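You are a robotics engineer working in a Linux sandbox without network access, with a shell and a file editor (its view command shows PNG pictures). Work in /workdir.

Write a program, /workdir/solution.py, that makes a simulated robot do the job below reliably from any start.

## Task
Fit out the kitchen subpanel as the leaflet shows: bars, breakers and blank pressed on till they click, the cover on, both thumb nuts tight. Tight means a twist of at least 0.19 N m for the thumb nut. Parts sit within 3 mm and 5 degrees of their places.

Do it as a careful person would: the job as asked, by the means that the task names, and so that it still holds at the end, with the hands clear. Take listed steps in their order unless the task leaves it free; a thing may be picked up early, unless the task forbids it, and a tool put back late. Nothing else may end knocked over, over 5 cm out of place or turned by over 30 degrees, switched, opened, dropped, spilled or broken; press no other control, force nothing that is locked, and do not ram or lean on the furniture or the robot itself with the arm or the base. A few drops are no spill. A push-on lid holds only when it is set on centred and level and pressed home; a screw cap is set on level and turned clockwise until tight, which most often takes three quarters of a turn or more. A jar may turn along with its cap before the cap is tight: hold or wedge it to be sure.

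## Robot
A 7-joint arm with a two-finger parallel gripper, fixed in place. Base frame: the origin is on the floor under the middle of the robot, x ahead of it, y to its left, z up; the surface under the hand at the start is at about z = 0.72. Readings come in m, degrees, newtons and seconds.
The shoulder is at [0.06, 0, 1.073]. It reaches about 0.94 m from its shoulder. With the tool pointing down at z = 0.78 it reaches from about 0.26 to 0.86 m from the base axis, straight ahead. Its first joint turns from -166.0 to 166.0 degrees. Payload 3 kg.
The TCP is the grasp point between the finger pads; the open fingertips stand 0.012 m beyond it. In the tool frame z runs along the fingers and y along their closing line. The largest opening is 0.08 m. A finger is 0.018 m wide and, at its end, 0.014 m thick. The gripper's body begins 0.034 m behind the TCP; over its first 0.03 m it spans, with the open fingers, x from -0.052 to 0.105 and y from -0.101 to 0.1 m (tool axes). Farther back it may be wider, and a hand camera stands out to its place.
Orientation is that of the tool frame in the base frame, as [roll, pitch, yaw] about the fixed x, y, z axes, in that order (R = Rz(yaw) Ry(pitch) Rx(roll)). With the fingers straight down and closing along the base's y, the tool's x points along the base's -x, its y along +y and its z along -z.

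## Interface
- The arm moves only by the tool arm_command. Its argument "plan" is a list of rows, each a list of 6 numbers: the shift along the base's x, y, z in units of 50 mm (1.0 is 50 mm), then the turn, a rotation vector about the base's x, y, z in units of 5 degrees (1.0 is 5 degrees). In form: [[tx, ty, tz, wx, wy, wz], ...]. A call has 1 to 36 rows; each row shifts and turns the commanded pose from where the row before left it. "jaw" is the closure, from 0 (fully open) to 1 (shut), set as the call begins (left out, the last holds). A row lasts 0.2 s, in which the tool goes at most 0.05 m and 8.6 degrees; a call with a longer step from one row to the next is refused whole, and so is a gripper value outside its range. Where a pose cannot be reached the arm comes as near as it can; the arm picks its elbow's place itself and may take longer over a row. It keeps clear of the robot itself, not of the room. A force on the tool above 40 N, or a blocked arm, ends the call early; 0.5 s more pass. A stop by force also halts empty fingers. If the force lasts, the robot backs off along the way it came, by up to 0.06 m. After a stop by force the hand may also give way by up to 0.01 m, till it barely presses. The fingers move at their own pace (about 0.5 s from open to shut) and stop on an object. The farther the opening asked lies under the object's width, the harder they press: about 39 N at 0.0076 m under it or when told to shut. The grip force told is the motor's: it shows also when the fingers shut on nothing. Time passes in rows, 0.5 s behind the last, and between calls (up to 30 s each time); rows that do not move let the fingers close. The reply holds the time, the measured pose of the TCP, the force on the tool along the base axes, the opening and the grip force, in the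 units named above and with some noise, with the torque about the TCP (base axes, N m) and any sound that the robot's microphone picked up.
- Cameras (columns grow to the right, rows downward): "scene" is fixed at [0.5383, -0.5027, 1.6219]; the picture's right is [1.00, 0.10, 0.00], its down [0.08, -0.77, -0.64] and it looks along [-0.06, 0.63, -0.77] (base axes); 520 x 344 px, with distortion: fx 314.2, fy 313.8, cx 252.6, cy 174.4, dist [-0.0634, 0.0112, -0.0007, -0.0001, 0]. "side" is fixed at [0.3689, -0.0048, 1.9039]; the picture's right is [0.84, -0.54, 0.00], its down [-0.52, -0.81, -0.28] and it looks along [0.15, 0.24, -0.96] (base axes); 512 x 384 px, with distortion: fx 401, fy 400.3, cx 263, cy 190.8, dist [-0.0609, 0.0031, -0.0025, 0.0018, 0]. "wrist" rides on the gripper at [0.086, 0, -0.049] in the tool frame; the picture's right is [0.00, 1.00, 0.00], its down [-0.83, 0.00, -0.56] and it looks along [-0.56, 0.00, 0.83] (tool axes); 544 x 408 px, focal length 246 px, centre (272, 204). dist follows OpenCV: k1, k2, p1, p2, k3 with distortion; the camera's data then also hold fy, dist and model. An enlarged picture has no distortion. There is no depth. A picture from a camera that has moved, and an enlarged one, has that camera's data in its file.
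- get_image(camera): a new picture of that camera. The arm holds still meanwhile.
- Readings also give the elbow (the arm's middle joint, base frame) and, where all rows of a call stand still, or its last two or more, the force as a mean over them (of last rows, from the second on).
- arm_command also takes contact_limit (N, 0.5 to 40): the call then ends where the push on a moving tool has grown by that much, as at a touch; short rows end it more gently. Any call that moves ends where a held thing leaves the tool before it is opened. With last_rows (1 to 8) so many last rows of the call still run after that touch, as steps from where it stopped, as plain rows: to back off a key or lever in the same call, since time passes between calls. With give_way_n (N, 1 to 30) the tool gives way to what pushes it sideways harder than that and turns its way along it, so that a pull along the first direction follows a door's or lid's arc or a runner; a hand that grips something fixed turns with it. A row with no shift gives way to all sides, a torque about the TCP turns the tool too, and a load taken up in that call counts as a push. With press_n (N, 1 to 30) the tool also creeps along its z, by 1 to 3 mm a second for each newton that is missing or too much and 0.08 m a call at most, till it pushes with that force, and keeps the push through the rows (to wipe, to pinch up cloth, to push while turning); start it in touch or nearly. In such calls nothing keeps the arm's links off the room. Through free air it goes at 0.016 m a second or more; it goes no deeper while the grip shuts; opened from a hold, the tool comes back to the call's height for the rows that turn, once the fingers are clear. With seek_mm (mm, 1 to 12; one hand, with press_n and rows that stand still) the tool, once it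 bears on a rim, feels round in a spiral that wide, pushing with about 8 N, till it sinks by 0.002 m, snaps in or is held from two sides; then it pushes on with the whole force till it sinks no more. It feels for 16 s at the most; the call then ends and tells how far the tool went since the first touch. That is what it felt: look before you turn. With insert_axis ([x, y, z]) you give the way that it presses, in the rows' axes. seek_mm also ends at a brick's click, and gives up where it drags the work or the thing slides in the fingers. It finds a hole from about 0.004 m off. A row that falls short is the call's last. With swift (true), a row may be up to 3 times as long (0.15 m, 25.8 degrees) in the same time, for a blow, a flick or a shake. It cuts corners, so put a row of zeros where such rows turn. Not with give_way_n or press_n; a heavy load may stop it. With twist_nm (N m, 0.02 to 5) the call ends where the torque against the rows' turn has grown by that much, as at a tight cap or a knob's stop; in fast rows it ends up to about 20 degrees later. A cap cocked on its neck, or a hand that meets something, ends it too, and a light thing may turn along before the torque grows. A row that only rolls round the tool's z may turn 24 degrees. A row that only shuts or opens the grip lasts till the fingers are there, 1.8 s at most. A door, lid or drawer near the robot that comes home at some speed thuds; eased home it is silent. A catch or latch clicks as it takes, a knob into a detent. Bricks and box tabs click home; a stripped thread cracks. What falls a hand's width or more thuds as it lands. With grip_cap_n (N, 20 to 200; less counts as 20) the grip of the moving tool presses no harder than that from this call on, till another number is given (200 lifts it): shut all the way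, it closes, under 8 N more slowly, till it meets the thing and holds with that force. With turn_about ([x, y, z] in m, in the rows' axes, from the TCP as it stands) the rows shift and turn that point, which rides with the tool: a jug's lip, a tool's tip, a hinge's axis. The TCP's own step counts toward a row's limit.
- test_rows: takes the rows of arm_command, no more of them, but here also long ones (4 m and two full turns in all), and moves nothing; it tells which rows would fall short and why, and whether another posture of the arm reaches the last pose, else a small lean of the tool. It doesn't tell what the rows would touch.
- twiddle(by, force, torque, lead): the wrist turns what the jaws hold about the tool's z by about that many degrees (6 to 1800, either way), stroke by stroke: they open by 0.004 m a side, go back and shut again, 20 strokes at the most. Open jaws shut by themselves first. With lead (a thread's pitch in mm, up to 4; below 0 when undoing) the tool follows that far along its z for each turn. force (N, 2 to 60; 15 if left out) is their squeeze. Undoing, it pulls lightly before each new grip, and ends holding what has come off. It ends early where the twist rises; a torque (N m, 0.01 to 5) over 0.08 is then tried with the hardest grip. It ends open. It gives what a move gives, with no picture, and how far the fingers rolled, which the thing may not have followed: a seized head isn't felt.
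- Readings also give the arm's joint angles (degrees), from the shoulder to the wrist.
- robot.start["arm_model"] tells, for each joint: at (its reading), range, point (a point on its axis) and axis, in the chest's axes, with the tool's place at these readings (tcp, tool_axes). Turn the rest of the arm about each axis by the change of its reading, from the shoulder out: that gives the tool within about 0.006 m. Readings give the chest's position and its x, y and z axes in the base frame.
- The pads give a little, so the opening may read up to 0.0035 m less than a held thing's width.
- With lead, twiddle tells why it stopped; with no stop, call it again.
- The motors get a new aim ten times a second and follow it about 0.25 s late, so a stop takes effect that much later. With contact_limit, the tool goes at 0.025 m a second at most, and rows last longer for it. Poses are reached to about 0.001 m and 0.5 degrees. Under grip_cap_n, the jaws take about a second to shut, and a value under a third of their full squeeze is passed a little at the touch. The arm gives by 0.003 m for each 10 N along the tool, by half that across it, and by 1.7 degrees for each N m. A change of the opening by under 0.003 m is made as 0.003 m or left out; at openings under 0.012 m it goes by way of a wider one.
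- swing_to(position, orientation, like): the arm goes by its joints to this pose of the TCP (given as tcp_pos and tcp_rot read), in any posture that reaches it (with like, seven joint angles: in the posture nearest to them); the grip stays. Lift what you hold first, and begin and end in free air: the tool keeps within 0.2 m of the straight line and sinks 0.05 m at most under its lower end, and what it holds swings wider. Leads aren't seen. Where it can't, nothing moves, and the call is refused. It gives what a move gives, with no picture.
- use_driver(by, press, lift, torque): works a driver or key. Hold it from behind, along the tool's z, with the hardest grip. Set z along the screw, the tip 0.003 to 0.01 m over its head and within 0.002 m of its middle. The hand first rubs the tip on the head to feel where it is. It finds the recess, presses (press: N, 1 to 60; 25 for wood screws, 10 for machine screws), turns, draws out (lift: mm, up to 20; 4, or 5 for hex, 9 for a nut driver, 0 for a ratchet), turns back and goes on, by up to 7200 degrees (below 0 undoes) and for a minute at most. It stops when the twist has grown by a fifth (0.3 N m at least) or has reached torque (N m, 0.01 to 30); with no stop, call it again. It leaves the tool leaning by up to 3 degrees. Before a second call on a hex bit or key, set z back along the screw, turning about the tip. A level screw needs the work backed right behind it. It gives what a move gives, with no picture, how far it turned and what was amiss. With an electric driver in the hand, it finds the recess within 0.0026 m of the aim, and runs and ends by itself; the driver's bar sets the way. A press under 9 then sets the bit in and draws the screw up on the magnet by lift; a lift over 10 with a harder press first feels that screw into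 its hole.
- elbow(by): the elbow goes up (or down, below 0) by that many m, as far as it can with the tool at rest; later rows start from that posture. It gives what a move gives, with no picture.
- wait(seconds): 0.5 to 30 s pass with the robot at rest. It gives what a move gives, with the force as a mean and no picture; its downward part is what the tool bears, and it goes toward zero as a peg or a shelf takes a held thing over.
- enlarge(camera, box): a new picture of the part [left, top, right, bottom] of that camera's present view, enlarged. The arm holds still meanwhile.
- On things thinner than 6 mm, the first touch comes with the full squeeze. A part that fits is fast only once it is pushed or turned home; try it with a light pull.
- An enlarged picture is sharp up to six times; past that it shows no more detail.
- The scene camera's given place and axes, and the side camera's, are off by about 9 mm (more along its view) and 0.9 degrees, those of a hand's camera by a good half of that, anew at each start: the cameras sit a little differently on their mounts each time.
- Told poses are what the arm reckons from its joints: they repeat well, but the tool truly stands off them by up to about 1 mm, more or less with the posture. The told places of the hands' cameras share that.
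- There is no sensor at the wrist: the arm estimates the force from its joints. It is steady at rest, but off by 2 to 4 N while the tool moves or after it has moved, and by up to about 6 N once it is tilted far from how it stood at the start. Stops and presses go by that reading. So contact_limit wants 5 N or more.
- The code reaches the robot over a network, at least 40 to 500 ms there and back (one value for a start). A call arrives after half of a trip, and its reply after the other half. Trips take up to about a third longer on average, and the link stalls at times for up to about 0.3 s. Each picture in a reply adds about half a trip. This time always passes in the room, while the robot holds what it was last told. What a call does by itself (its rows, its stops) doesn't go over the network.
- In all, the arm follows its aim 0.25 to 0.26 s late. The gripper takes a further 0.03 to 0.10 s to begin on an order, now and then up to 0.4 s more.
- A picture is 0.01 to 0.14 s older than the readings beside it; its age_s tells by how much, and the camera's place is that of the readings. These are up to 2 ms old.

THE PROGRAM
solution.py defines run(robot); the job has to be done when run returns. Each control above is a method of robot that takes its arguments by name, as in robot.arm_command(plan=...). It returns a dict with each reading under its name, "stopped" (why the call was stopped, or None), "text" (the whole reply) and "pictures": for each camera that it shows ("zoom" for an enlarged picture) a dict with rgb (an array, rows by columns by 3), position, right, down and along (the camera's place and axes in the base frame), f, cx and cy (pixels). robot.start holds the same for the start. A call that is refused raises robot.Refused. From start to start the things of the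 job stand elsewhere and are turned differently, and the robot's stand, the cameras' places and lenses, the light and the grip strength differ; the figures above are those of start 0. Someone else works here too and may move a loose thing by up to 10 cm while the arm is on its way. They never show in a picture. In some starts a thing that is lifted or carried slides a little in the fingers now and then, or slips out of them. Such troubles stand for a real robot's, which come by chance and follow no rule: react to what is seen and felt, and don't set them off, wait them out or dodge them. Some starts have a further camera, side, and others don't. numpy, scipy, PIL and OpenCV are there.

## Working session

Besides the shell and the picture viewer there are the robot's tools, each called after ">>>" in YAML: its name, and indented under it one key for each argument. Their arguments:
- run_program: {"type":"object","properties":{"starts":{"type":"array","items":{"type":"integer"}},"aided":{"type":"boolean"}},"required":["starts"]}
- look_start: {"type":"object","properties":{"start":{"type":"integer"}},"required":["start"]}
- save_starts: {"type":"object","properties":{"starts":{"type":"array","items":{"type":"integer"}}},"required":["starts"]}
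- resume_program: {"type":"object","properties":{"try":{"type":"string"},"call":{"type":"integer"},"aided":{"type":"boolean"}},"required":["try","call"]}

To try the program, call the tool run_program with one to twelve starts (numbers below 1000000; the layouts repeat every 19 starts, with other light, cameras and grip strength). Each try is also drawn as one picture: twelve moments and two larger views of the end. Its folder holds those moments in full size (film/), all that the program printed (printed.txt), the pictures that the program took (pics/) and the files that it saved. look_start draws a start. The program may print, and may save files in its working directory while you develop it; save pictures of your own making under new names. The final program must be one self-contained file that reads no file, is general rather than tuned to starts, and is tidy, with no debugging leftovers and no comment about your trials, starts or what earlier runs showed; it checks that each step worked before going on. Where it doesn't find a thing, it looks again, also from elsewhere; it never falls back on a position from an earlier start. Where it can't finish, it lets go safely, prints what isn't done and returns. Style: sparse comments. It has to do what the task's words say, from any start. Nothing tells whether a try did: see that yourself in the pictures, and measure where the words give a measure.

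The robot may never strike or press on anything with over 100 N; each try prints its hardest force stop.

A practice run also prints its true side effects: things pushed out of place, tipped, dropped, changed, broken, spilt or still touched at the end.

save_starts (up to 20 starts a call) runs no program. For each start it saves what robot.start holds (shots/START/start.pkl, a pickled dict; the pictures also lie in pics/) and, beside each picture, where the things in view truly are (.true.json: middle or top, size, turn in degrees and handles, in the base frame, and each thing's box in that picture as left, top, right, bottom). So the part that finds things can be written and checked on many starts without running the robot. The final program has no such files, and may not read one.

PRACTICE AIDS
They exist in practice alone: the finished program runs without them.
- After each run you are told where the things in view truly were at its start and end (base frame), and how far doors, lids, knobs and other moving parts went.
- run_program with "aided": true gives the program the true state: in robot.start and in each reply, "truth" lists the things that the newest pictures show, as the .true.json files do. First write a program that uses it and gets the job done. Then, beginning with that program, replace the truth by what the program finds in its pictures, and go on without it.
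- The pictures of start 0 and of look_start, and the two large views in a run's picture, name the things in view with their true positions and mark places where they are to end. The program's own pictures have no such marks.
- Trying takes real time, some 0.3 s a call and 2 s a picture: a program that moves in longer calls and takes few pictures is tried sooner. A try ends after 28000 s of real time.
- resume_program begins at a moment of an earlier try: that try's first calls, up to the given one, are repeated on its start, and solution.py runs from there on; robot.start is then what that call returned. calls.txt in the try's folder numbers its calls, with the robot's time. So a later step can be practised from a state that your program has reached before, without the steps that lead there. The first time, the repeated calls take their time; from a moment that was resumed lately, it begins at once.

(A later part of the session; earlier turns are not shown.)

>>> run_program:
  starts: [4007,4009]

```text
start 4007: the program ran to its end; ended at 1545 s after 936 calls; force stops 0; side effects: none; picture: runs/052_start4007/film.png
truly, at the start (base frame, m): subpanel cover middle [0.494, -0.428, 0.737], turned 78.0 degrees; neutral bar middle [0.404, 0.213, 0.728], turned 62.0 degrees; ground bar middle [0.539, 0.44, 0.728], turned 108.0 degrees; double breaker middle [0.845, 0.147, 0.745], turned 5.0 degrees; red breaker middle [0.393, 0.347, 0.732], turned -40.0 degrees; blue breaker middle [0.716, 0.141, 0.732], turned 169.0 degrees; yellow breaker middle [0.383, 0.461, 0.732], turned -100.0 degrees; yellow breaker middle [0.638, 0.159, 0.732], turned -102.0 degrees; red breaker middle [0.636, 0.327, 0.732], turned 147.0 degrees; blue breaker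 middle [0.36, 0.061, 0.732], turned 3.0 degrees; thumb nut middle [0.368, -0.109, 0.728], turned 64.0 degrees; thumb nut middle [0.335, 0.166, 0.728], turned -101.0 degrees; filler blank middle [0.526, 0.178, 0.732], turned -134.0 degrees
truly, at the end (base frame, m): subpanel cover middle [0.52, -0.05, 0.805], turned 90.0 degrees; neutral bar middle [0.592, -0.05, 0.746], turned 90.0 degrees; ground bar middle [0.448, -0.05, 0.746], turned 90.0 degrees; double breaker middle [0.52, 0.04, 0.776], turned -90.0 degrees; red breaker middle [0.52, -0.127, 0.776], turned -90.0 degrees; blue breaker middle [0.52, -0.024, 0.776], turned -90.0 degrees; yellow breaker middle [0.52, -0.102, 0.776], turned -90.0 degrees; yellow breaker middle [0.52, -0.076, 0.776], turned -90.0 degrees; red breaker middle [0.52, 0.002, 0.776], turned -90.0 degrees; blue breaker middle [0.52, -0.153, 0.776], turned -90.0 degrees; thumb nut middle [0.52, -0.188, 0.799], turned 144.0 degrees; thumb nut middle [0.52, 0.088, 0.799], turned -118.0 degrees; filler blank middle [0.52, -0.05, 0.799], turned -90.0 degrees; subpanel leaflet middle [0.852, -0.178, 0.853], turned -85.0 degrees
Trouble: the ground bar is not where it was.
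Trouble: the double breaker slipped out.
Trouble: the arm did not arrive (the held thing left the tool; the commanded pose is now the measured one).
Trouble: there is no free way.
The subpanel is fitted out.

start 4009: the program ran to its end; ended at 1481 s after 887 calls; force stops 0; side effects: none; picture: runs/052_start4009/film.png
truly, at the start (base frame, m): subpanel cover middle [0.798, 0.002, 0.737], turned -57.0 degrees; neutral bar middle [0.277, 0.646, 0.728], turned -178.0 degrees; ground bar middle [0.174, 0.471, 0.728], turned -140.0 degrees; double breaker middle [0.545, 0.647, 0.745], turned -55.0 degrees; red breaker middle [0.619, 0.386, 0.754], turned 37.0 degrees; blue breaker middle [0.455, 0.519, 0.732], turned 157.0 degrees; yellow breaker middle [0.375, 0.183, 0.732], turned -106.0 degrees; yellow breaker middle [0.573, 0.489, 0.732], turned 165.0 degrees; red breaker middle [0.133, 0.593, 0.732], turned 142.0 degrees; blue breaker middle [0.256, 0.349, 0.732], turned -147.0 degrees; thumb nut middle [0.188, 0.385, 0.728], turned 110.0 degrees; thumb nut middle [0.53, 0.075, 0.728], turned -146.0 degrees; filler blank middle [0.368, 0.381, 0.732], turned 126.0 degrees
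truly, at the end (base frame, m): subpanel cover middle [0.545, 0.261, 0.805], turned -45.0 degrees; neutral bar middle [0.595, 0.313, 0.746], turned -45.0 degrees; ground bar middle [0.494, 0.211, 0.746], turned 135.0 degrees; double breaker middle [0.481, 0.325, 0.776], turned -45.0 degrees; red breaker middle [0.508, 0.298, 0.776], turned -45.0 degrees; blue breaker middle [0.617, 0.189, 0.776], turned -45.0 degrees; yellow breaker middle [0.563, 0.243, 0.776], turned -45.0 degrees; yellow breaker middle [0.581, 0.225, 0.776], turned -45.0 degrees; red breaker middle [0.599, 0.207, 0.776], turned -45.0 degrees; blue breaker middle [0.526, 0.28, 0.776], turned -45.0 degrees; thumb nut middle [0.447, 0.359, 0.799], turned 17.0 degrees; thumb nut middle [0.642, 0.164, 0.799], turned 49.0 degrees; filler blank middle [0.545, 0.261, 0.799], turned 136.0 degrees
Trouble: the hand met something.
The subpanel is fitted out.
```

```bash
cd /workdir && cat src/f_world.py src/h_grips.py
```

```text
# ---------------------------------------------------------------- what stands on the bench

CLEAR = 22 * MM


def between(first, last, degrees):
    return np.linspace(first, last, int(abs(last - first).max() / degrees) + 2)


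class Thing:
    """A part is astray while it is not known to lie on the bench in one of its usual ways."""

    def __init__(self, kind, pose, astray=False):
        self.kind, self.pose, self.astray = kind, pose, astray
        self.fitted = self.confirmed = False
        self.doubted_at = np.full(3, np.inf)  # a place at which a single picture did not show it well

    @property
    def centre(self):
        return apply(self.pose, self.kind.shape.centre)

    @property
    def rest(self):
        return int(np.argmax([R[2, :3] @ self.pose[2, :3] for R in self.kind.rests]))


class Obstacles:
    """Tells how much room the hand, a held part and the arm have."""

    def __init__(self, bodies, panel):
        self.points = np.vstack([apply(T, shape.cloud) for shape, T in bodies])
        self.tree, self.to_bench = cKDTree(self.points), inv(panel)

    def room(self, shape, T, most):
        near = self.points[self.tree.query_ball_point(apply(T, shape.centre), shape.radius + most)]
        return shape.distance(apply(inv(T), near), most)

    def overhead(self, shape, T):
        """Height over the bench, or distance from the wall if that is less."""
        corners = apply(self.to_bench @ T, shape.corners)
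        return min(corners[:, 2].min(), BENCH[1, 1] - corners[:, 1].max())

    def hand_room(self, tool, gap, most):
        """The fingers may come close to the bench."""
        rooms = [self.room(shape, T, most) for shape, T in fingers(tool, gap) + [(PALM, tool)]]
        low = min(self.overhead(shape, T) for shape, T in fingers(tool, gap))
        return min(rooms + [self.overhead(PALM, tool), most if low > MM else low - MM])

    def arm_room(self, joints):
        """For the joint places of one posture."""
        balls = np.vstack([np.linspace(joints[3], joints[4], 7), (joints[4] + joints[6]) / 2])
        local = apply(self.to_bench, balls)
        nearest = self.tree.query(balls, distance_upper_bound=0.2)[0]
        return np.min([nearest, local[:, 2], BENCH[1, 1] - local[:, 1]]) - 0.075


class Mover:
    """Knows where things are and takes the arm between them."""

    def __init__(self, robot):
        self.arm = Arm(robot)
        self.linkage = self.arm.linkage
        self.panel, self.things = None, []
        self.held, self.in_hand, self.width = None, None, 0.0

    @property
    def ground(self):
        return self.panel[2, 3]

    def bodies(self, *without):
        rest = [t for t in self.things if t is not self.held and t not in without]
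        return [(PANEL.bulk, self.panel)] + [(t.kind.bulk, t.pose) for t in rest]

    def obstacles(self, *without):
        return Obstacles(self.bodies(*without) + [(STAND, UPRIGHT), (PRONGS, self.panel)], self.panel)

    def leeway(self, obstacles, tool, joints, most):
        """How much room the hand, what it holds and the arm have, up to most."""
        rooms = [obstacles.hand_room(tool, self.arm.gap, most), obstacles.arm_room(joints)]
        if self.held:
            shape, T = self.held.kind.bulk, tool @ self.in_hand
            rooms += [obstacles.room(shape, T, most), obstacles.overhead(shape, T)]
        return min(rooms)

    def is_free(self, obstacles, first, last, margin):
        """Whether the joints can turn evenly from one posture to another."""
        tools, joints, _ = self.linkage.forward(between(first, last, 3 * margin / CLEAR))
        return all(self.leeway(obstacles, T, j, margin) >= margin for T, j in zip(tools, joints))

    def ladder(self, obstacles, T, start=None):
        """The poses above T that the hand can rise to in a straight line, as (pose, posture, room)."""
        out, best = unit((T[:3, 3] - self.linkage.shoulder) * [1, 1, 0]), []
        lifts = np.arange(0, max(self.ground + 0.3 - T[2, 3], 0.05), 0.025)
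        for slope in (0, 0.25, -0.25, 0.5, -0.5):
            poses = [shift(*(lift * (EZ + slope * out))) @ T for lift in lifts]
            postures, reached = self.linkage.solve(poses, start)
            reached[0] |= start is not None
            rungs = []
            for pose, posture, joints, fine in zip(poses, postures, self.linkage.forward(postures)[1], reached):
                room = self.leeway(obstacles, pose, joints, CLEAR)
                if not fine or (rungs and room < min(rungs[0][2] - 2 * MM, CLEAR / 2)):
                    break
                rungs.append((pose, posture, room))
            best = max(best, rungs, key=lambda way: len(way) - 1.5 * (way is rungs and slope != 0))
            if len(best) >= min(len(lifts), 6):
                break
        return best

    def overhead(self, posture):
        """A posture high over the bench, turned like the given one."""
        tool = self.linkage.forward(posture)[0][0]
        return np.array([self.linkage.bearing(tool[:3, 3]), -12, 0, 126, 0, 66, posture[6]])

    def detours(self, first, last):
        """Lists of postures by which to go over the things between two postures."""
        over = [self.overhead(first), self.overhead(last)]
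        middle = np.mean(over, 0)
        yield from ([np.mean(over + [first, last], 0)], [middle], over)
        for shoulder, elbow in ((-10, -12), (-4, -20), (-14, 0)):
            lift = np.array([0, shoulder, 0, elbow, 0, 0, 0])
            yield from ([first + lift, middle], [middle, last + lift], [first + lift, *over, last + lift])

    def route(self, goal):
        """Where to rise to, the postures to pass through, where to come down from, and the room on the way."""
        obstacles = self.obstacles()
        ladders = self.ladder(obstacles, self.arm.aim, self.arm.q), self.ladder(obstacles, goal)
        if not all(ladders):
            raise NoWay('the place is out of reach')
        for margin in (CLEAR, CLEAR / 2, CLEAR / 5):
            ups, downs = ([rung for rung in rungs if rung[2] >= margin] for rungs in ladders)
            if not (ups and downs):
                continue
            heights = self.ground + np.array([0, 0.1, 0.13, 0.16, 0.19, 0.23, 0.28])
            pairs = [[min(rungs, key=lambda rung: abs(rung[0][2, 3] - z)) for rungs in (ups, downs)] for z in heights]
            tried = []
            for up, down in pairs:
                if (id(up), id(down)) not in tried and self.is_free(obstacles, up[1], down[1], margin):
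                    return up[0], [down[1]], down[0], margin
                tried.append((id(up), id(down)))
            for up, down in (pairs[3], pairs[-1]):
                for via in self.detours(up[1], down[1]):
                    path = [up[1]] + via + [down[1]]
                    if all(self.is_free(obstacles, a, b, margin) for a, b in zip(path, path[1:])):
                        return up[0], path[1:], down[0], margin
        raise NoWay('there is no free way')

    def edge_along(self, goal, posture):
        """Like the arm's swing, but slowly and by feel where there is little room."""
        arm, obstacles, path = self.arm, self.obstacles(), between(self.arm.q, posture, 1)[1:]
        tools, joints, _ = self.linkage.forward(path)
        tools[-1] = goal
        tight = [self.leeway(obstacles, T, j, CLEAR / 2) < CLEAR / 2 for T, j in zip(tools, joints)]
        for slow, stretch in itertools.groupby(range(len(path)), tight.__getitem__):
            stretch = list(stretch)
            if arm.follow(tools[stretch], contact_limit=15) if slow else arm.swing(tools[stretch[-1]], path[stretch[-1]]):
                break
        return arm.reply['stopped']

    def travel(self, goal):
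        """Up, across and down to goal, no higher than is needed."""
        arm = self.arm
        start, postures, end, margin = self.route(goal)
        stopped = apart(start, arm.aim)[0] > MM and arm.follow([start])
        swing = self.edge_along if margin < CLEAR / 2 or apart(start, arm.tool)[0] > 5 * MM else arm.swing
        for posture, T in zip(postures, list(self.linkage.forward(postures)[0][:-1]) + [end]):
            stopped = stopped or swing(T, posture)
        stopped = stopped or (apart(end, goal)[0] > 0.1 * MM and arm.follow([goal]))
        if stopped or apart(arm.tool, goal)[0] > 5 * MM:
            raise Trouble(f'the arm did not arrive ({stopped})')


# ---------------------------------------------------------------- ways to hold the parts

ROLL_GAP = 23 * MM


class Grip:
    """The tool's pose in a part's frame, the part's width between the pads, and how little the grip is liked."""

    def __init__(self, pose, width, cost, final=False, play=13):
        self.pose, self.width, self.cost, self.final = pose, width * MM, cost, final
        self.gap = min(OPEN, self.width + play * MM)
        self.lay = self.rank = self.path = self.push = None


def suiting(grips, rest, slant=0.2, headroom=4 * MM):
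    """The grips with which the hand keeps off the bench when the part lies like this."""
    rows = np.reshape([rest[2] @ grip.pose for grip in grips], (-1, 4))
    closing = abs(rows[:, 1])
    palm = (rows[:, :3] @ PALM.corners.T).min(1, initial=1) + rows[:, 3]
    tips = (np.c_[rows[:, 0], -closing, rows[:, 2]] @ FINGER.corners.T).min(1, initial=1) + rows[:, 3]
    tips -= closing * np.array([grip.gap for grip in grips]) / 2
    return list(itertools.compress(grips, (closing < slant) & (rows[:, 2] < -0.15) & (tips > 1.4 * MM) & (palm > headroom)))


def pinch(point, closing, back, width, cost=0.0, final=False):
    """The hand at point (mm) with its wrist toward back, both ways round."""
    return [Grip(frame(np.c_[np.cross(back, y), y, -back], np.array(point) * MM), width, cost, final)
            for y in (closing, -closing)]


def leaning(up, toward, degrees):
    return up * np.cos(np.radians(degrees)) + toward * np.sin(np.radians(degrees))


def fingertip(degrees):
    """How far (mm) a leaning finger reaches below the TCP."""
    return 12 * np.cos(np.radians(degrees)) + 9.5 * abs(np.sin(np.radians(degrees)))


def breaker_grips(kind):
    half, grips = kind.shape.hi[0] / MM, []
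    grips += pinch((0, 0, 59.2), EY, EZ, 44, final=True)
    for s in (1, -1):
        for a in (22, 36, 46, 54, 62, 70, 77, 90):
            for x, cost in ((half - 7, 0), (half + 1, 12))[:1 + (a > 60)]:
                grips += pinch((s * x, 0, 47 + fingertip(a)), EY, leaning(EZ, s * EX, a), 44, cost + abs(a - 60) / 6)
        for a, (y, top), (depth, cost) in itertools.product((0, -18, 18, -35, 35), ((14, 60), (33, 45.4), (-33, 45.4)),
                                                            ((19, 5), (11, 14))):
            if top < 60:
                y = np.sign(y) * (23.5 + (fingertip(90 - abs(a)) if a * y > 0 else 9.5 + abs(a) / 5))
            point = s * (half - depth + fingertip(a)), y, top / 2
            grips += pinch(point, EZ, leaning(s * EX, EY, a), top, cost + abs(a) / 4)
        for a, z in itertools.product((0, -16, 16), (22, 11)):
            point = s * (half - 17 + fingertip(a)), 0, z
            grips += pinch(point, EY, leaning(s * EX, EZ, a), 75.6, 40 + abs(a) / 4 - z / 4)
    for a in (0, -20, 20, -38, 38):
        grips += pinch((0, 0, 55), EX, leaning(EZ, EY, a), 2 * half, 5 + abs(a) / 4)
    return grips


def bar_grips():
    grips = []
    for x, a in itertools.product((0, -22, 22, -42, 42), (0, -20, 20, -36, 36)):
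        cost = abs(x) / 4 + abs(a) / 4
        grips += pinch((x, 0, 12 + fingertip(a)), EY, leaning(EZ, EX, a), 11.6, cost, x == a == 0)
        for grip in pinch((x, fingertip(a) - 5, 10.5), EZ, leaning(EY, EX, a), 21.5, cost):
            grip.pose = shift(z=10.5 * MM) @ spin(EX, -9.6) @ shift(z=-10.5 * MM) @ grip.pose
            grips.append(grip)
    return grips


def nut_grips():
    grips = []
    for yaw, (a, low) in itertools.product(range(0, 180, 15), ((0, 7), (0, 10), (-22, 4), (22, 4), (-38, 2), (38, 2))):
        side, closing = apply(spin(EZ, yaw), [EX, EY])
        back = leaning(EZ, side, a)
        point = side * 3 * back.dot(side) + EZ * (low + fingertip(a))
        grips += pinch(point, closing, back, 26, low + abs(a) / 4 + (yaw % 45 > 0), a == 0)
    return grips


def blank_grips():
    grips = []
    for a, (low, cost) in itertools.product((0, -20, 20, -36, 36), ((9, 0), (15, 8))):
        grips += pinch((a / 7, 0, low + fingertip(a)), EY, leaning(EZ, EX, a), 33.4, cost + abs(a) / 4, a == 0)
        grips += pinch((0, 0, low + fingertip(a)), EX, leaning(EZ, EY, a), 9.8, cost + abs(a) / 4)
    return grips


def cover_grips():
    return [grip for x, y, a in itertools.product((0, -16, 16), (-50, 50), (0, -15, 15, -30, 30))
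            for grip in pinch((x, y, 27), EY, leaning(EZ, EX, a), 10, abs(x) / 2 + abs(a) / 4, True)]


def roll_path(along, flip):
    """Tool poses, in the frame of a lying bar, by which one pad's edge rolls it onto its base."""
    rest, edge, gap = GROUND_BAR.rests[1], 4.5, ROLL_GAP
    hinge = shift(along, apply(rest, [0, -7.75 * MM, 9 * MM])[1] + 9 * MM)
    a = np.radians(np.arange(0, 51, 5))
    arc = [(-2.6 - edge, 16.0), (-1.3 - edge, 15.8)]
    arc += list(zip(15.5 * np.sin(a) - edge * np.cos(a), 15.5 * np.cos(a) + edge * np.sin(a)))
    arc += [(11.5, 13.5), (14, 14.5), (17, 16)]
    hand = spin(EX, 8) @ shift(0, -gap / 2, 12 * MM) @ spin(EZ, flip) @ DOWN
    return [inv(rest) @ hinge @ shift(0, y * MM, (z - 2.3) * MM) @ hand for y, z in arc]


@functools.cache
def rolls():
    """The ways to roll a lying bar, each told as a grip."""
    grips = []
    for offset, flip in itertools.product((0, -18, 18, -32, 32), (0, 180)):
        path = roll_path(offset * MM, flip)
        grips.append(Grip(path[7], ROLL_GAP / MM, abs(offset) / 2))
        grips[-1].path = path
    return grips


@functools.cache
def usual_grips(kind):
    makers = {NUT: nut_grips, BLANK: blank_grips, COVER: cover_grips, GROUND_BAR: bar_grips, NEUTRAL_BAR: bar_grips}
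    return makers[kind]() if kind in makers else breaker_grips(kind)


@functools.cache
def grips_at(kind, rest):
    """The grips that can be taken on a part in one of its rests."""
    return sorted(suiting(usual_grips(kind), kind.rests[rest]), key=lambda grip: grip.cost)


@functools.cache
def awkward_grips_at(kind, rest):
    """Askew and shallow grips that do for getting a part out of a tight place."""
    shape, grips = kind.bulk, []
    pad = np.array([(x, 0, z) for x in np.linspace(-7.5, 7.5, 6) for z in np.linspace(-6.5, 10.5, 7)]) * MM
    for grip in grips_at(kind, rest):
        if (kind.rests[rest] @ grip.pose)[2, 2] > -0.9 or (kind is NUT and grip.cost > 7) or grip.gap == OPEN:
            continue
        for x, up, pitch, roll in itertools.product((0, -6, 6), (0, 3, 6), (0, -5, 5, -9, 9, -14, 14), (0, -9, 9)):
            pose = grip.pose @ shift(x * MM, 0, -up * MM) @ spin(EY, pitch) @ spin(EX, roll)
            overlap = min((shape.depth(apply(pose, pad + [0, 0, s * grip.width * np.sin(np.radians(roll)) / 2])) < 0).sum()
                          for s in (1, -1))
            other = Grip(pose, grip.width / MM, 40 - overlap + abs(roll) + abs(pitch) / 3 + abs(x))
            if overlap >= 9 and suiting([other], kind.rests[rest]) and all(
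                    body.distance(apply(inv(T), shape.cloud), MM) >= MM for body, T in fingers(pose, grip.width + 7 * MM)):
                grips.append(other)
    return sorted(grips, key=lambda grip: grip.cost)


def lays(kind, middle):
    """Ways to set a part down, as (rank, risk, pose): in a rest, or swayed so little that it drops into it."""
    lifts = (0, 8, 16, 24, 32) if kind in BARS + (BLANK,) else (0,)
    for (i, rest), axis in itertools.product(enumerate(kind.rests + kind.odd_rests), (EX, -EX, EY, -EY)):
        rank = min(i, len(kind.rests)) + (rest[2, 2] < -0.9)
        poses = [kind.grounded(spin(axis, sway) @ rest) for sway in range(0, 60, 5)]
        rises = np.diff([apply(T, middle)[2] for T in poses]) > 0
        for (k, T), lift in itertools.product(enumerate(poses[:9]), lifts):
            if k == 0 or rises[:k + 2].all():
                yield rank, 2.5 * k + lift, raised(T, lift * MM)


def pinches_round(points, closing, steps):
    """The grips, closing along an axis, whose pads meet enough of a part's surface points (mm)."""
    for angle in range(0, 360, 10):
        back = apply(spin(closing, angle), EX if closing is EZ else EZ)
        across = np.cross(back, closing)
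        x, y, z = ((points - points.mean(0)) @ np.c_[across, closing, back]).T
        for u, w in itertools.product(np.arange(-5, 6) * steps[0], np.arange(-1, 11) * steps[1]):
            swept, held = y[(abs(x - u) < 11) & (z > w - 13.5)], y[(abs(x - u) < 9.5) & (abs(z - w + 2) < 10)]
            if len(held) and z.max() < w + 30 and np.ptp(swept) < min(np.ptp(held) + 3, 77):
                touch = min((held < held.min() + 0.7).sum(), (held > held.max() - 0.7).sum())
                if touch >= 10:
                    point = points.mean(0) + u * across + w * back + (held.min() + held.max()) / 2 * closing
                    cost = np.hypot(u, w) / 3 + 200 / touch + 25 * (np.ptp(held) > 70)
                    yield from pinch(point, closing, back, np.ptp(held), cost)


@functools.cache
def rolled(grip, degrees, play):
    """A grip with the hand rolled aside; the part comes straight as the fingers close."""
    pose = grip.pose @ shift(z=-min(abs(degrees) / 6, 3) * MM) @ spin(EX, degrees)
    other = Grip(pose, grip.width / MM, grip.cost + abs(degrees) + 3 * (15 - play), play=play)
    other.rank, other.lay = grip.rank, grip.lay
    return other


def shoves(thing, panel):
    """Strokes of the shut fingers that push a part along the level, each told as a grip."""
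    kind, cloud = thing.kind, apply(thing.pose, thing.kind.shape.cloud)
    length = thing.pose[:3, np.argmax(kind.shape.hi - kind.shape.lo)]
    yaws = [heading(v) + quarter for v in (length, panel[:, 0]) for quarter in range(0, 360, 90)]
    heights = cloud[:, 2].min() + 3 * MM, min(cloud[:, 2].min() + 20 * MM, cloud[:, 2].max() - 6 * MM)
    asides = (0, -0.3, 0.3) + (-0.42, 0.42) * (kind in BARS)
    for way, yaw, tilt, z, aside in itertools.product(yaws[:4], yaws, (0, -8, 8, -18, 18), heights, asides):
        ahead, across = apply(spin(EZ, way), [EX, EY])
        middle = thing.centre + aside * np.ptp(cloud @ across) * across
        T = shift(*middle[:2], z + (fingertip(tilt) * MM)) @ spin(EZ, yaw) @ spin(EY, tilt) @ DOWN
        behind = (cloud - middle)[abs((cloud - middle) @ across) < 0.02] @ ahead
        reach = min(20, (cloud[:, 2].max() - z) / MM + 2)
        tip = (apply(T, box(9.5, 15, (12 - reach, 12)).corners) - middle) @ ahead
        T = shift(*ahead * (behind.min() - tip.max() - 1.5 * MM)) @ T
        for distance in (0.018, 0.03, 0.055):
            shove = Grip(inv(thing.pose) @ T, 0, 30 * abs(aside) + abs(tilt) / 6 + abs(wrap(way - yaw, 180)) / 10, play=0)
            shove.push = ahead * distance
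            yield shove


def slips_over(thing, grip):
    """Whether the open fingers get past a part's overhangs as they come down."""
    cloud = apply(thing.pose, thing.kind.shape.cloud)
    return all(finger.distance(apply(inv(T), cloud), MM) >= MM for height in range(0, 32, 4)
               for finger, T in fingers(backed(thing.pose @ grip.pose, height * MM), grip.gap))


@functools.cache
def any_grips(kind):
    """Grips from all sides, for a part that lies anyhow. Each knows the best way in which it can set the part down."""
    points = np.array([p for solid in kind.shape.solids for p, _ in solid.surface(2 * MM)]) / MM
    steps = (6, 5) if kind in BREAKERS else (8, 2) if kind in BARS else (2.5, 2)
    closings = (EX, EZ) if kind is NUT else (EX, EY, EZ)
    left = cover_grips() if kind is COVER else [grip for axis in closings for grip in pinches_round(points, axis, steps)]
    grips, turns = [], range(0, 180, 30) if kind is NUT else [0]
    for rank, risk, lay in sorted(lays(kind, points.mean(0) * MM), key=lambda lay: lay[:2]):
        fitting = set(suiting(left, lay, 0.7 if kind in BARS and rank and kind.lowest(lay) > MM else 0.05, 8.5 * MM))
        for grip, turn in itertools.product([grip for grip in left if grip in fitting], turns):
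            cost = grip.cost + 60 * rank + risk + np.degrees(np.arccos(-(lay @ grip.pose)[2, 2].clip(-1, 1))) / 8
            grips.append(Grip(spin(EZ, turn) @ grip.pose, grip.width / MM, cost, play=10))
            grips[-1].rank, grips[-1].lay = rank, lay @ spin(EZ, -turn)
        left = [grip for grip in left if grip not in fitting]
    return sorted(grips, key=lambda grip: grip.cost)
```

```bash
cd /workdir && cat src/i_hand.py
```

```text
# ---------------------------------------------------------------- picking up and setting down

LIFT = 55 * MM


class Handler(Looker):
    """Takes parts, stands them up and sets them down."""

    def __init__(self, robot):
        super().__init__(robot)
        self.grip = self.lay = None
        self.bad_spots, self.let_downs = [], collections.Counter()

    def usable(self, pose, grips, obstacles, count=6, margin=3 * MM):
        """Some grips that the hand can take on a part at pose, best first."""
        tools = [pose @ grip.pose for grip in grips]
        if not tools:
            return []
        postures, reached = self.linkage.solve(tools + [backed(T, LIFT) for T in tools])
        joints, found = self.linkage.forward(postures)[1], []
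        costs = [grip.cost + 12 * self.let_downs[grip] for grip in grips] + 1.5 * self.linkage.strain(postures[:len(grips)])
        for i in sorted(np.flatnonzero(reached.reshape(2, -1).all(0)), key=lambda i: costs[i]):
            room = self.room_for(obstacles, tools[i], grips[i].gap, joints[i], margin)
            if room >= margin and obstacles.hand_room(tools[i], grips[i].width + 2 * MM, MM) >= 0:
                found.append((costs[i] - 1.5 * room / MM, i))
                if len(found) >= count:
                    break
        return [grips[i] for _, i in sorted(found)]

    @staticmethod
    def room_for(obstacles, tool, gap, joints, least):
        room = min(12 * MM, obstacles.arm_room(joints))
        ways = (raised, backed) if abs(tool[2, 1]) > 0.03 else (raised,)
        for T in [tool] + [way(tool, height) for way in ways for height in (LIFT / 2, LIFT)]:
            if room >= least:
                room = min(room, obstacles.hand_room(T, gap, 12 * MM))
        return room

    def at_seat(self, grips, seats):
        """The grips with which a part can be brought to one of its seats, each with that seat."""
        pairs = list(itertools.product(grips, seats))
        tools = [seat @ grip.pose for grip, seat in pairs]
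        postures, reached = self.linkage.solve(tools + [raised(T, 0.1) for T in tools])
        strain = abs(postures[:len(pairs), 6] - self.linkage.easy[6].mean())
        return {pairs[i][0]: pairs[i][1] for i in np.argsort(-strain) if reached.reshape(2, -1).all(0)[i]}

    def onward(self, kind, rest, seats):
        """The grips that bring a part in this rest a step nearer to its seat."""
        if rest == 0:
            return list(self.at_seat([grip for grip in grips_at(kind, 0) if grip.final], seats))
        if kind in BARS:
            return rolls()
        return [grip for grip in grips_at(kind, rest) if grip in grips_at(kind, 0)]

    def free_spot(self, thing, grip, lay, then=None, shun=None):
        """A pose on the bench at which the part can be set down, and taken again by one of the grips then."""
        kind, obstacles = thing.kind, self.obstacles(thing)
        shape = kind.bulk
        local = np.array([(x, y, 0) for x in np.arange(-0.6, 0.61, 0.025) for y in np.arange(-0.18, 0.45, 0.025)])
        grid = apply(self.panel, local)
        space = cKDTree(obstacles.points[:, :2]).query(grid[:, :2])[0]
        reach = np.linalg.norm((grid - self.linkage.shoulder)[:, :2], axis=1)
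        edge = np.minimum(local[:, :2] - BENCH[0], BENCH[1] - local[:, :2]).min(1)
        way = np.linspace(apply(inv(self.panel), thing.centre), local, 20)
        over_panel = (abs(way[..., :2]) < PANEL.shape.hi[:2]).all(2).mean(0)
        costs = 3 * (shape.radius + 0.07 - space).clip(0) + 0.5 * abs(reach - 0.58) + 1.5 * (0.14 - edge).clip(0)
        costs += 0.3 * np.linalg.norm(grid - thing.centre, axis=1) + 0.5 * np.sqrt(over_panel)
        keep = (space > (shape.hi - shape.lo)[:2].min() / 2 + 0.012) & (reach > 0.33) & (reach < 0.78)
        for place in self.bad_spots:
            costs += 0.3 * (np.linalg.norm(grid - place, axis=1) < 0.09)
        if shun is not None:
            keep &= np.linalg.norm(grid - shun, axis=1) > 0.16 + shape.radius
        places = []
        for i in np.argsort(costs):
            if keep[i] and len(places) < 60 and all(np.linalg.norm(grid[i] - p) > 0.04 for p in places):
                places.append(grid[i])
        for group in (places[:4], places[4:20], places[20:]):
            poses = [shift(*p) @ spin(EZ, yaw) @ centred(kind, lay) for p in group for yaw in range(0, 360, 20)]
            poses = [T for T in poses if self.is_on_bench(shape, T) and obstacles.room(shape, T, 0.014) >= 0.014]
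            if not poses:
                continue
            postures, reached = self.linkage.solve([T @ grip.pose for T in poses])
            joints = self.linkage.forward(postures)[1]
            strain = (abs(postures - self.linkage.easy.mean(1)) / np.ptp(self.linkage.easy, axis=1))[:, 3:].max(1)
            for i in np.argsort(strain):
                if (reached[i] and self.room_for(obstacles, poses[i] @ grip.pose, grip.gap, joints[i], 8 * MM) >= 8 * MM
                        and self.usable(poses[i], [grip], obstacles, 1)
                        and (then is None or self.usable(poses[i], then, obstacles, 1, 9 * MM))):
                    return poses[i]
        return None

    def is_on_bench(self, shape, T):
        corners = apply(inv(self.panel) @ T, shape.corners)[:, :2]
        return (corners > BENCH[0] + 0.02).all() and (corners < BENCH[1] - 0.02).all()

    def grips_on(self, thing):
        return self.any_grips_on(thing) if thing.astray else grips_at(thing.kind, thing.rest)

    def any_grips_on(self, thing):
        return suiting(any_grips(thing.kind), raised(thing.pose, -self.ground), 0.65)

    def way_to_move(self, thing, grips, rest, **wishes):
        for grip in self.usable(thing.pose, grips, self.obstacles(thing))[:4]:
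            spot = self.free_spot(thing, grip, thing.kind.rests[rest], **wishes)
            if spot is not None:
                return thing, grip, spot
        return None

    def way_back(self, thing, grips, margin=2 * MM):
        """A move that brings a part onto the open bench, as nearly upright as can be."""
        kind = thing.kind
        grips = self.usable(thing.pose, grips, self.obstacles(thing), 24, margin)
        for grip in [grip for grip in grips if slips_over(thing, grip)][:12]:
            better = [other for other in suiting(any_grips(kind), grip.lay) if other.rank < grip.rank]
            then = better[:40] if better and grip.rank >= len(kind.rests) else None
            spot = self.free_spot(thing, grip, grip.lay, then)
            if spot is not None:
                return thing, grip, spot
        return None

    def next_move(self, thing, seats):
        """What to do next for a part, as (part, grip, where to set it down or None); None if nothing can be done."""
        if thing.astray:
            return self.way_back(thing, self.any_grips_on(thing))
        kind, rest = thing.kind, thing.rest
        onward = self.onward(kind, rest, seats)
        if rest == 0 or kind in BARS:
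            grips = self.usable(thing.pose, onward, self.obstacles(thing), margin=(4 if rest else 3) * MM)
            move = (thing, grips[0], None) if grips else None
        else:
            move = self.way_to_move(thing, onward, 0, then=self.onward(kind, 0, seats))
        return move or self.way_to_move(thing, grips_at(kind, rest), rest, then=onward)

    def awkward_move(self, thing, seats):
        kind, rest = thing.kind, thing.rest
        if not thing.astray:
            move = self.way_to_move(thing, awkward_grips_at(kind, rest), rest, then=self.onward(kind, rest, seats))
            if move:
                return move
        up, angles = thing.pose[2], (0, 7, 13, 19) + (26, 33, 40) * (kind in BARS)
        steep = [grip for grip in any_grips(kind) if abs(up @ grip.pose[:, 0]) < 0.53 and up @ grip.pose[:, 2] < -0.6]
        steep = steep[::2 * (len(steep) // 900) + 1]
        askew = [rolled(*way) for way in itertools.product(steep, {s * a for a in angles for s in (1, -1)}, (8, 15))]
        askew = suiting(askew, raised(thing.pose, -self.ground), 0.48)
        return self.way_back(thing, askew + self.any_grips_on(thing), 1.2 * MM)

    def way_to_push(self, thing, _):
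        """A shove that takes a part to where it can be gripped, or else away from the panel's wall."""
        shape, obstacles, grips = thing.kind.bulk, self.obstacles(thing), self.grips_on(thing)[:200]
        tight = min(obstacles.room(shape, thing.pose, 2 * MM), 2 * MM) - MM
        every, worths = list(shoves(thing, self.panel)), {}

        def off_wall(T):
            return abs((abs(apply(inv(self.panel) @ T, shape.centre)) - PANEL.shape.hi)[:2].max())

        for push in {tuple(shove.push) for shove in every}:
            poses = [shift(*np.multiply(push, share)) @ thing.pose for share in (0.3, 0.65, 1)]
            gain = off_wall(poses[-1]) - off_wall(thing.pose)
            if self.is_on_bench(shape, poses[-1]) and all(obstacles.room(shape, T, 2 * MM) >= tight for T in poses):
                worths[push] = gain + bool(self.usable(poses[-1], grips, obstacles, 1, 5 * MM))
            elif self.over_panel(thing.centre) and 0.01 < gain < 0.031:  # it will turn about what stops it
                worths[push] = gain / 3
        for push in sorted(worths, key=worths.get, reverse=True):
            alike = [shove for shove in every if tuple(shove.push) == push]
            for shove in self.usable(thing.pose, alike, obstacles, 12, 1.5 * MM):
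                if self.usable(shift(*push) @ thing.pose, [shove], obstacles, 1, 1.5 * MM):
                    return thing, shove, None
        return None

    def way_to_clear(self, thing, _):
        """A move that takes a neighbour out of the way."""
        loose = [t for t in self.things if t.kind in STOCK and not (t.fitted or t.astray) and t is not thing]
        loose.sort(key=lambda t: np.linalg.norm(t.centre - thing.centre) - t.kind.shape.radius)
        grips = self.grips_on(thing)[:400]

        def free_without(others):
            return self.usable(thing.pose, grips, self.obstacles(thing, *others), 1)

        for count in range(1, 6):
            if free_without(loose[:count]):
                for other in loose[:count]:
                    if not free_without([t for t in loose[:count] if t is not other]):
                        for choice in (grips_at, awkward_grips_at):
                            move = self.way_to_move(other, choice(other.kind, other.rest), other.rest, shun=thing.centre)
                            if move:
                                return move
        return None

    def hover(self, thing, grip):
        """Goes over a part and, where one picture can tell, makes sure that it has not moved."""
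        self.let_downs[grip] += 1
        self.arm.jaws(grip.gap)
        self.travel(backed(thing.pose @ grip.pose, LIFT))
        view, place = self.view(), thing.centre
        shown = self.share_shown(view, thing) > (0.2 if thing.kind is COVER else 0.45)
        if shown and np.linalg.norm(place - thing.doubted_at) > 3 * MM:
            ground = None if thing.astray else self.ground
            score, T = settle([view], thing.kind, thing.pose, self.bodies(thing), ground, (3, 1.5, 1, 0.6))
            if score < 0.55 or apart(T, thing.pose)[0] > 5 * MM:
                thing.doubted_at = place
                raise Trouble(f'the {thing.kind.name} is not where it was')
            thing.pose = raised(T, max(0.0, self.ground - 0.5 * MM - thing.kind.lowest(T)))
        self.recheck(view, thing)
        if not self.usable(thing.pose, [grip], self.obstacles(thing), margin=MM):
            thing.doubted_at = place
            raise Trouble(f'something is in the way of the {thing.kind.name}')

    def descend(self, goal):
        """A touch just short of the goal is taken for the bench."""
        arm = self.arm
        arm.follow([backed(goal, LIFT - 5 * MM)])
        if arm.feel(goal, 9, 2.5 * MM):
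            if arm.tool[2, 3] > goal[2, 3] + 2.5 * MM:
                arm.follow([backed(goal, LIFT)])
                raise Trouble('the hand met something')
            arm.follow([backed(goal, max(0.0, arm.tool[2, 3] - goal[2, 3]) + MM)])

    def take(self, thing, grip):
        arm = self.arm
        self.hover(thing, grip)
        self.descend(thing.pose @ grip.pose)
        if thing.astray:
            arm.pinch_softly()
        arm.jaws(SHUT)
        widths = np.array([12, 17, 21]) * MM if thing.astray and thing.kind in BARS else grip.width
        if np.min(abs(arm.gap + 1.5 * MM - widths)) > 3.5 * MM or arm.reply['grip_force'] < 10:
            arm.jaws(grip.gap)
            arm.follow([backed(arm.aim, LIFT)], stride=0.01)
            raise Trouble(f'the {thing.kind.name} was not gripped')
        self.held, self.in_hand, self.width = thing, inv(arm.aim) @ thing.pose, arm.gap
        self.grip, self.lay = grip, thing.kind.rests[thing.rest] if grip.lay is None else grip.lay
        top = raised(arm.aim, LIFT)
        if thing.astray:
            self.pull_free()
        self.let_downs.clear()
        arm.follow([raised(arm.aim, 8 * MM), top], stride=0.02)
        self.check_hold()

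    def pull_free(self):
        """Draws up a part that may be jammed, or may have clicked in where it fell; a little harder at each try."""
        arm, pops, name = self.arm, self.arm.pops, self.held.kind.name
        limit = min(15 + 5 * sum(self.let_downs.values()), 32)
        held_back = arm.follow([raised(arm.aim, 0.025)], stride=0.003, contact_limit=limit)
        popped = arm.pops > pops
        arm.pops -= popped
        if held_back and not popped and arm.gap > self.width - 3 * MM:
            self.let_go(self.grip.gap)
            raise Trouble(f'the {name} is stuck')

    def check_hold(self):
        if self.arm.gap < self.width - 3 * MM:
            raise Trouble(f'the {self.held.kind.name} slipped out')

    def look_at_hand(self, *also):
        """Measures how the part sits in the fingers. Gives the view."""
        arm, kind, shape = self.arm, self.held.kind, self.held.kind.shape
        self.check_hold()
        view = self.view(np.vstack([apply(arm.tool @ self.in_hand, shape.corners * 1.1), *also]))
        loose = np.r_[np.array([5, 0.5, 5]) * MM, np.radians([1.5, 10, 15 if kind is NUT else 1.5])]
        slides = itertools.product((0, -6, 6), (0, 6), (0, -12, 12))
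        if kind is BLANK:  # black in black fingers: only its slide along them can be told
            loose[[0, 4]], slides = (0.4 * MM, np.radians(0.5)), [(0, z, 0) for z in (0, 3, 6, 9)]
        best, enough = (None, 0), 0.88 if kind is BLANK else 0.92 if kind is NUT else 0.72
        for x, z, a in slides:
            guess = arm.tool @ shift(x * MM, 0, z * MM) @ spin(EY, a) @ self.in_hand
            found = fit_part([view], kind, guess, loose, (3, 2, 1, 0.6), self.bodies(), arm.tool[:3, :3])
            best = max(best, found, key=lambda f: f[1])
            if best[1] > enough:
                break
        if best[1] > 0.4:
            self.in_hand = inv(arm.tool) @ best[0]
        return view

    def let_go(self, gap, lift=LIFT):
        arm = self.arm
        if self.held:
            self.held.pose, self.held = arm.tool @ self.in_hand, None
        arm.jaws(gap)
        arm.follow([raised(arm.aim, z * MM) for z in (4, 8, 12, 20)] + [raised(arm.aim, lift)], stride=0.02)

    def set_down(self, spot):
        arm, thing = self.arm, self.held
        try:
            self.travel(raised(spot @ inv(self.in_hand), 0.075))
        except NoWay:
            self.travel(raised(spot @ inv(self.in_hand), 0.04))
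        if thing.kind not in BARS:
            self.recheck(self.look_at_hand())
        goal = spot @ inv(self.in_hand)
        if not arm.feel(raised(goal, 4 * MM), 7, 5 * MM):
            arm.follow([raised(goal, -1.2 * MM)], stride=0.0015, contact_limit=6)
        self.check_hold()
        if arm.tool[2, 3] > goal[2, 3] + 9 * MM:
            arm.follow([raised(arm.aim, LIFT)])
            self.bad_spots.append(apply(spot, thing.kind.shape.centre))
            raise Trouble('the spot is not free')
        self.let_go(self.grip.gap)
        thing.pose, thing.confirmed = spot, False

    def shove(self, thing, grip):
        arm, start = self.arm, thing.pose @ grip.pose
        self.hover(thing, grip)
        self.descend(start)
        arm.follow([shift(*grip.push) @ start], stride=0.002, contact_limit=10)
        thing.pose, thing.confirmed = shift(*(arm.tool - start)[:2, 3]) @ thing.pose, False
        arm.follow([shift(*-3 * MM * unit(grip.push)) @ arm.aim, raised(arm.aim, LIFT)], stride=0.015)

    def roll(self, thing, grip):
        """Rolls a lying bar onto its base: one pad's edge presses on the base's side, the other pad backs it up."""
        arm = self.arm
        self.hover(thing, grip)
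        arm.jaws(ROLL_GAP)
        path = [thing.pose @ T for T in grip.path]
        self.descend(raised(path[0], 6 * MM))
        arm.follow(path[:1], stride=0.002, rest=1)
        arm.follow(path[1:], rest=1)
        arm.jaws(ROLL_GAP + 10 * MM)
        arm.follow([raised(arm.aim, LIFT)], stride=0.015)
        thing.pose = thing.pose @ inv(thing.kind.rests[1]) @ shift(y=4 * MM)
```

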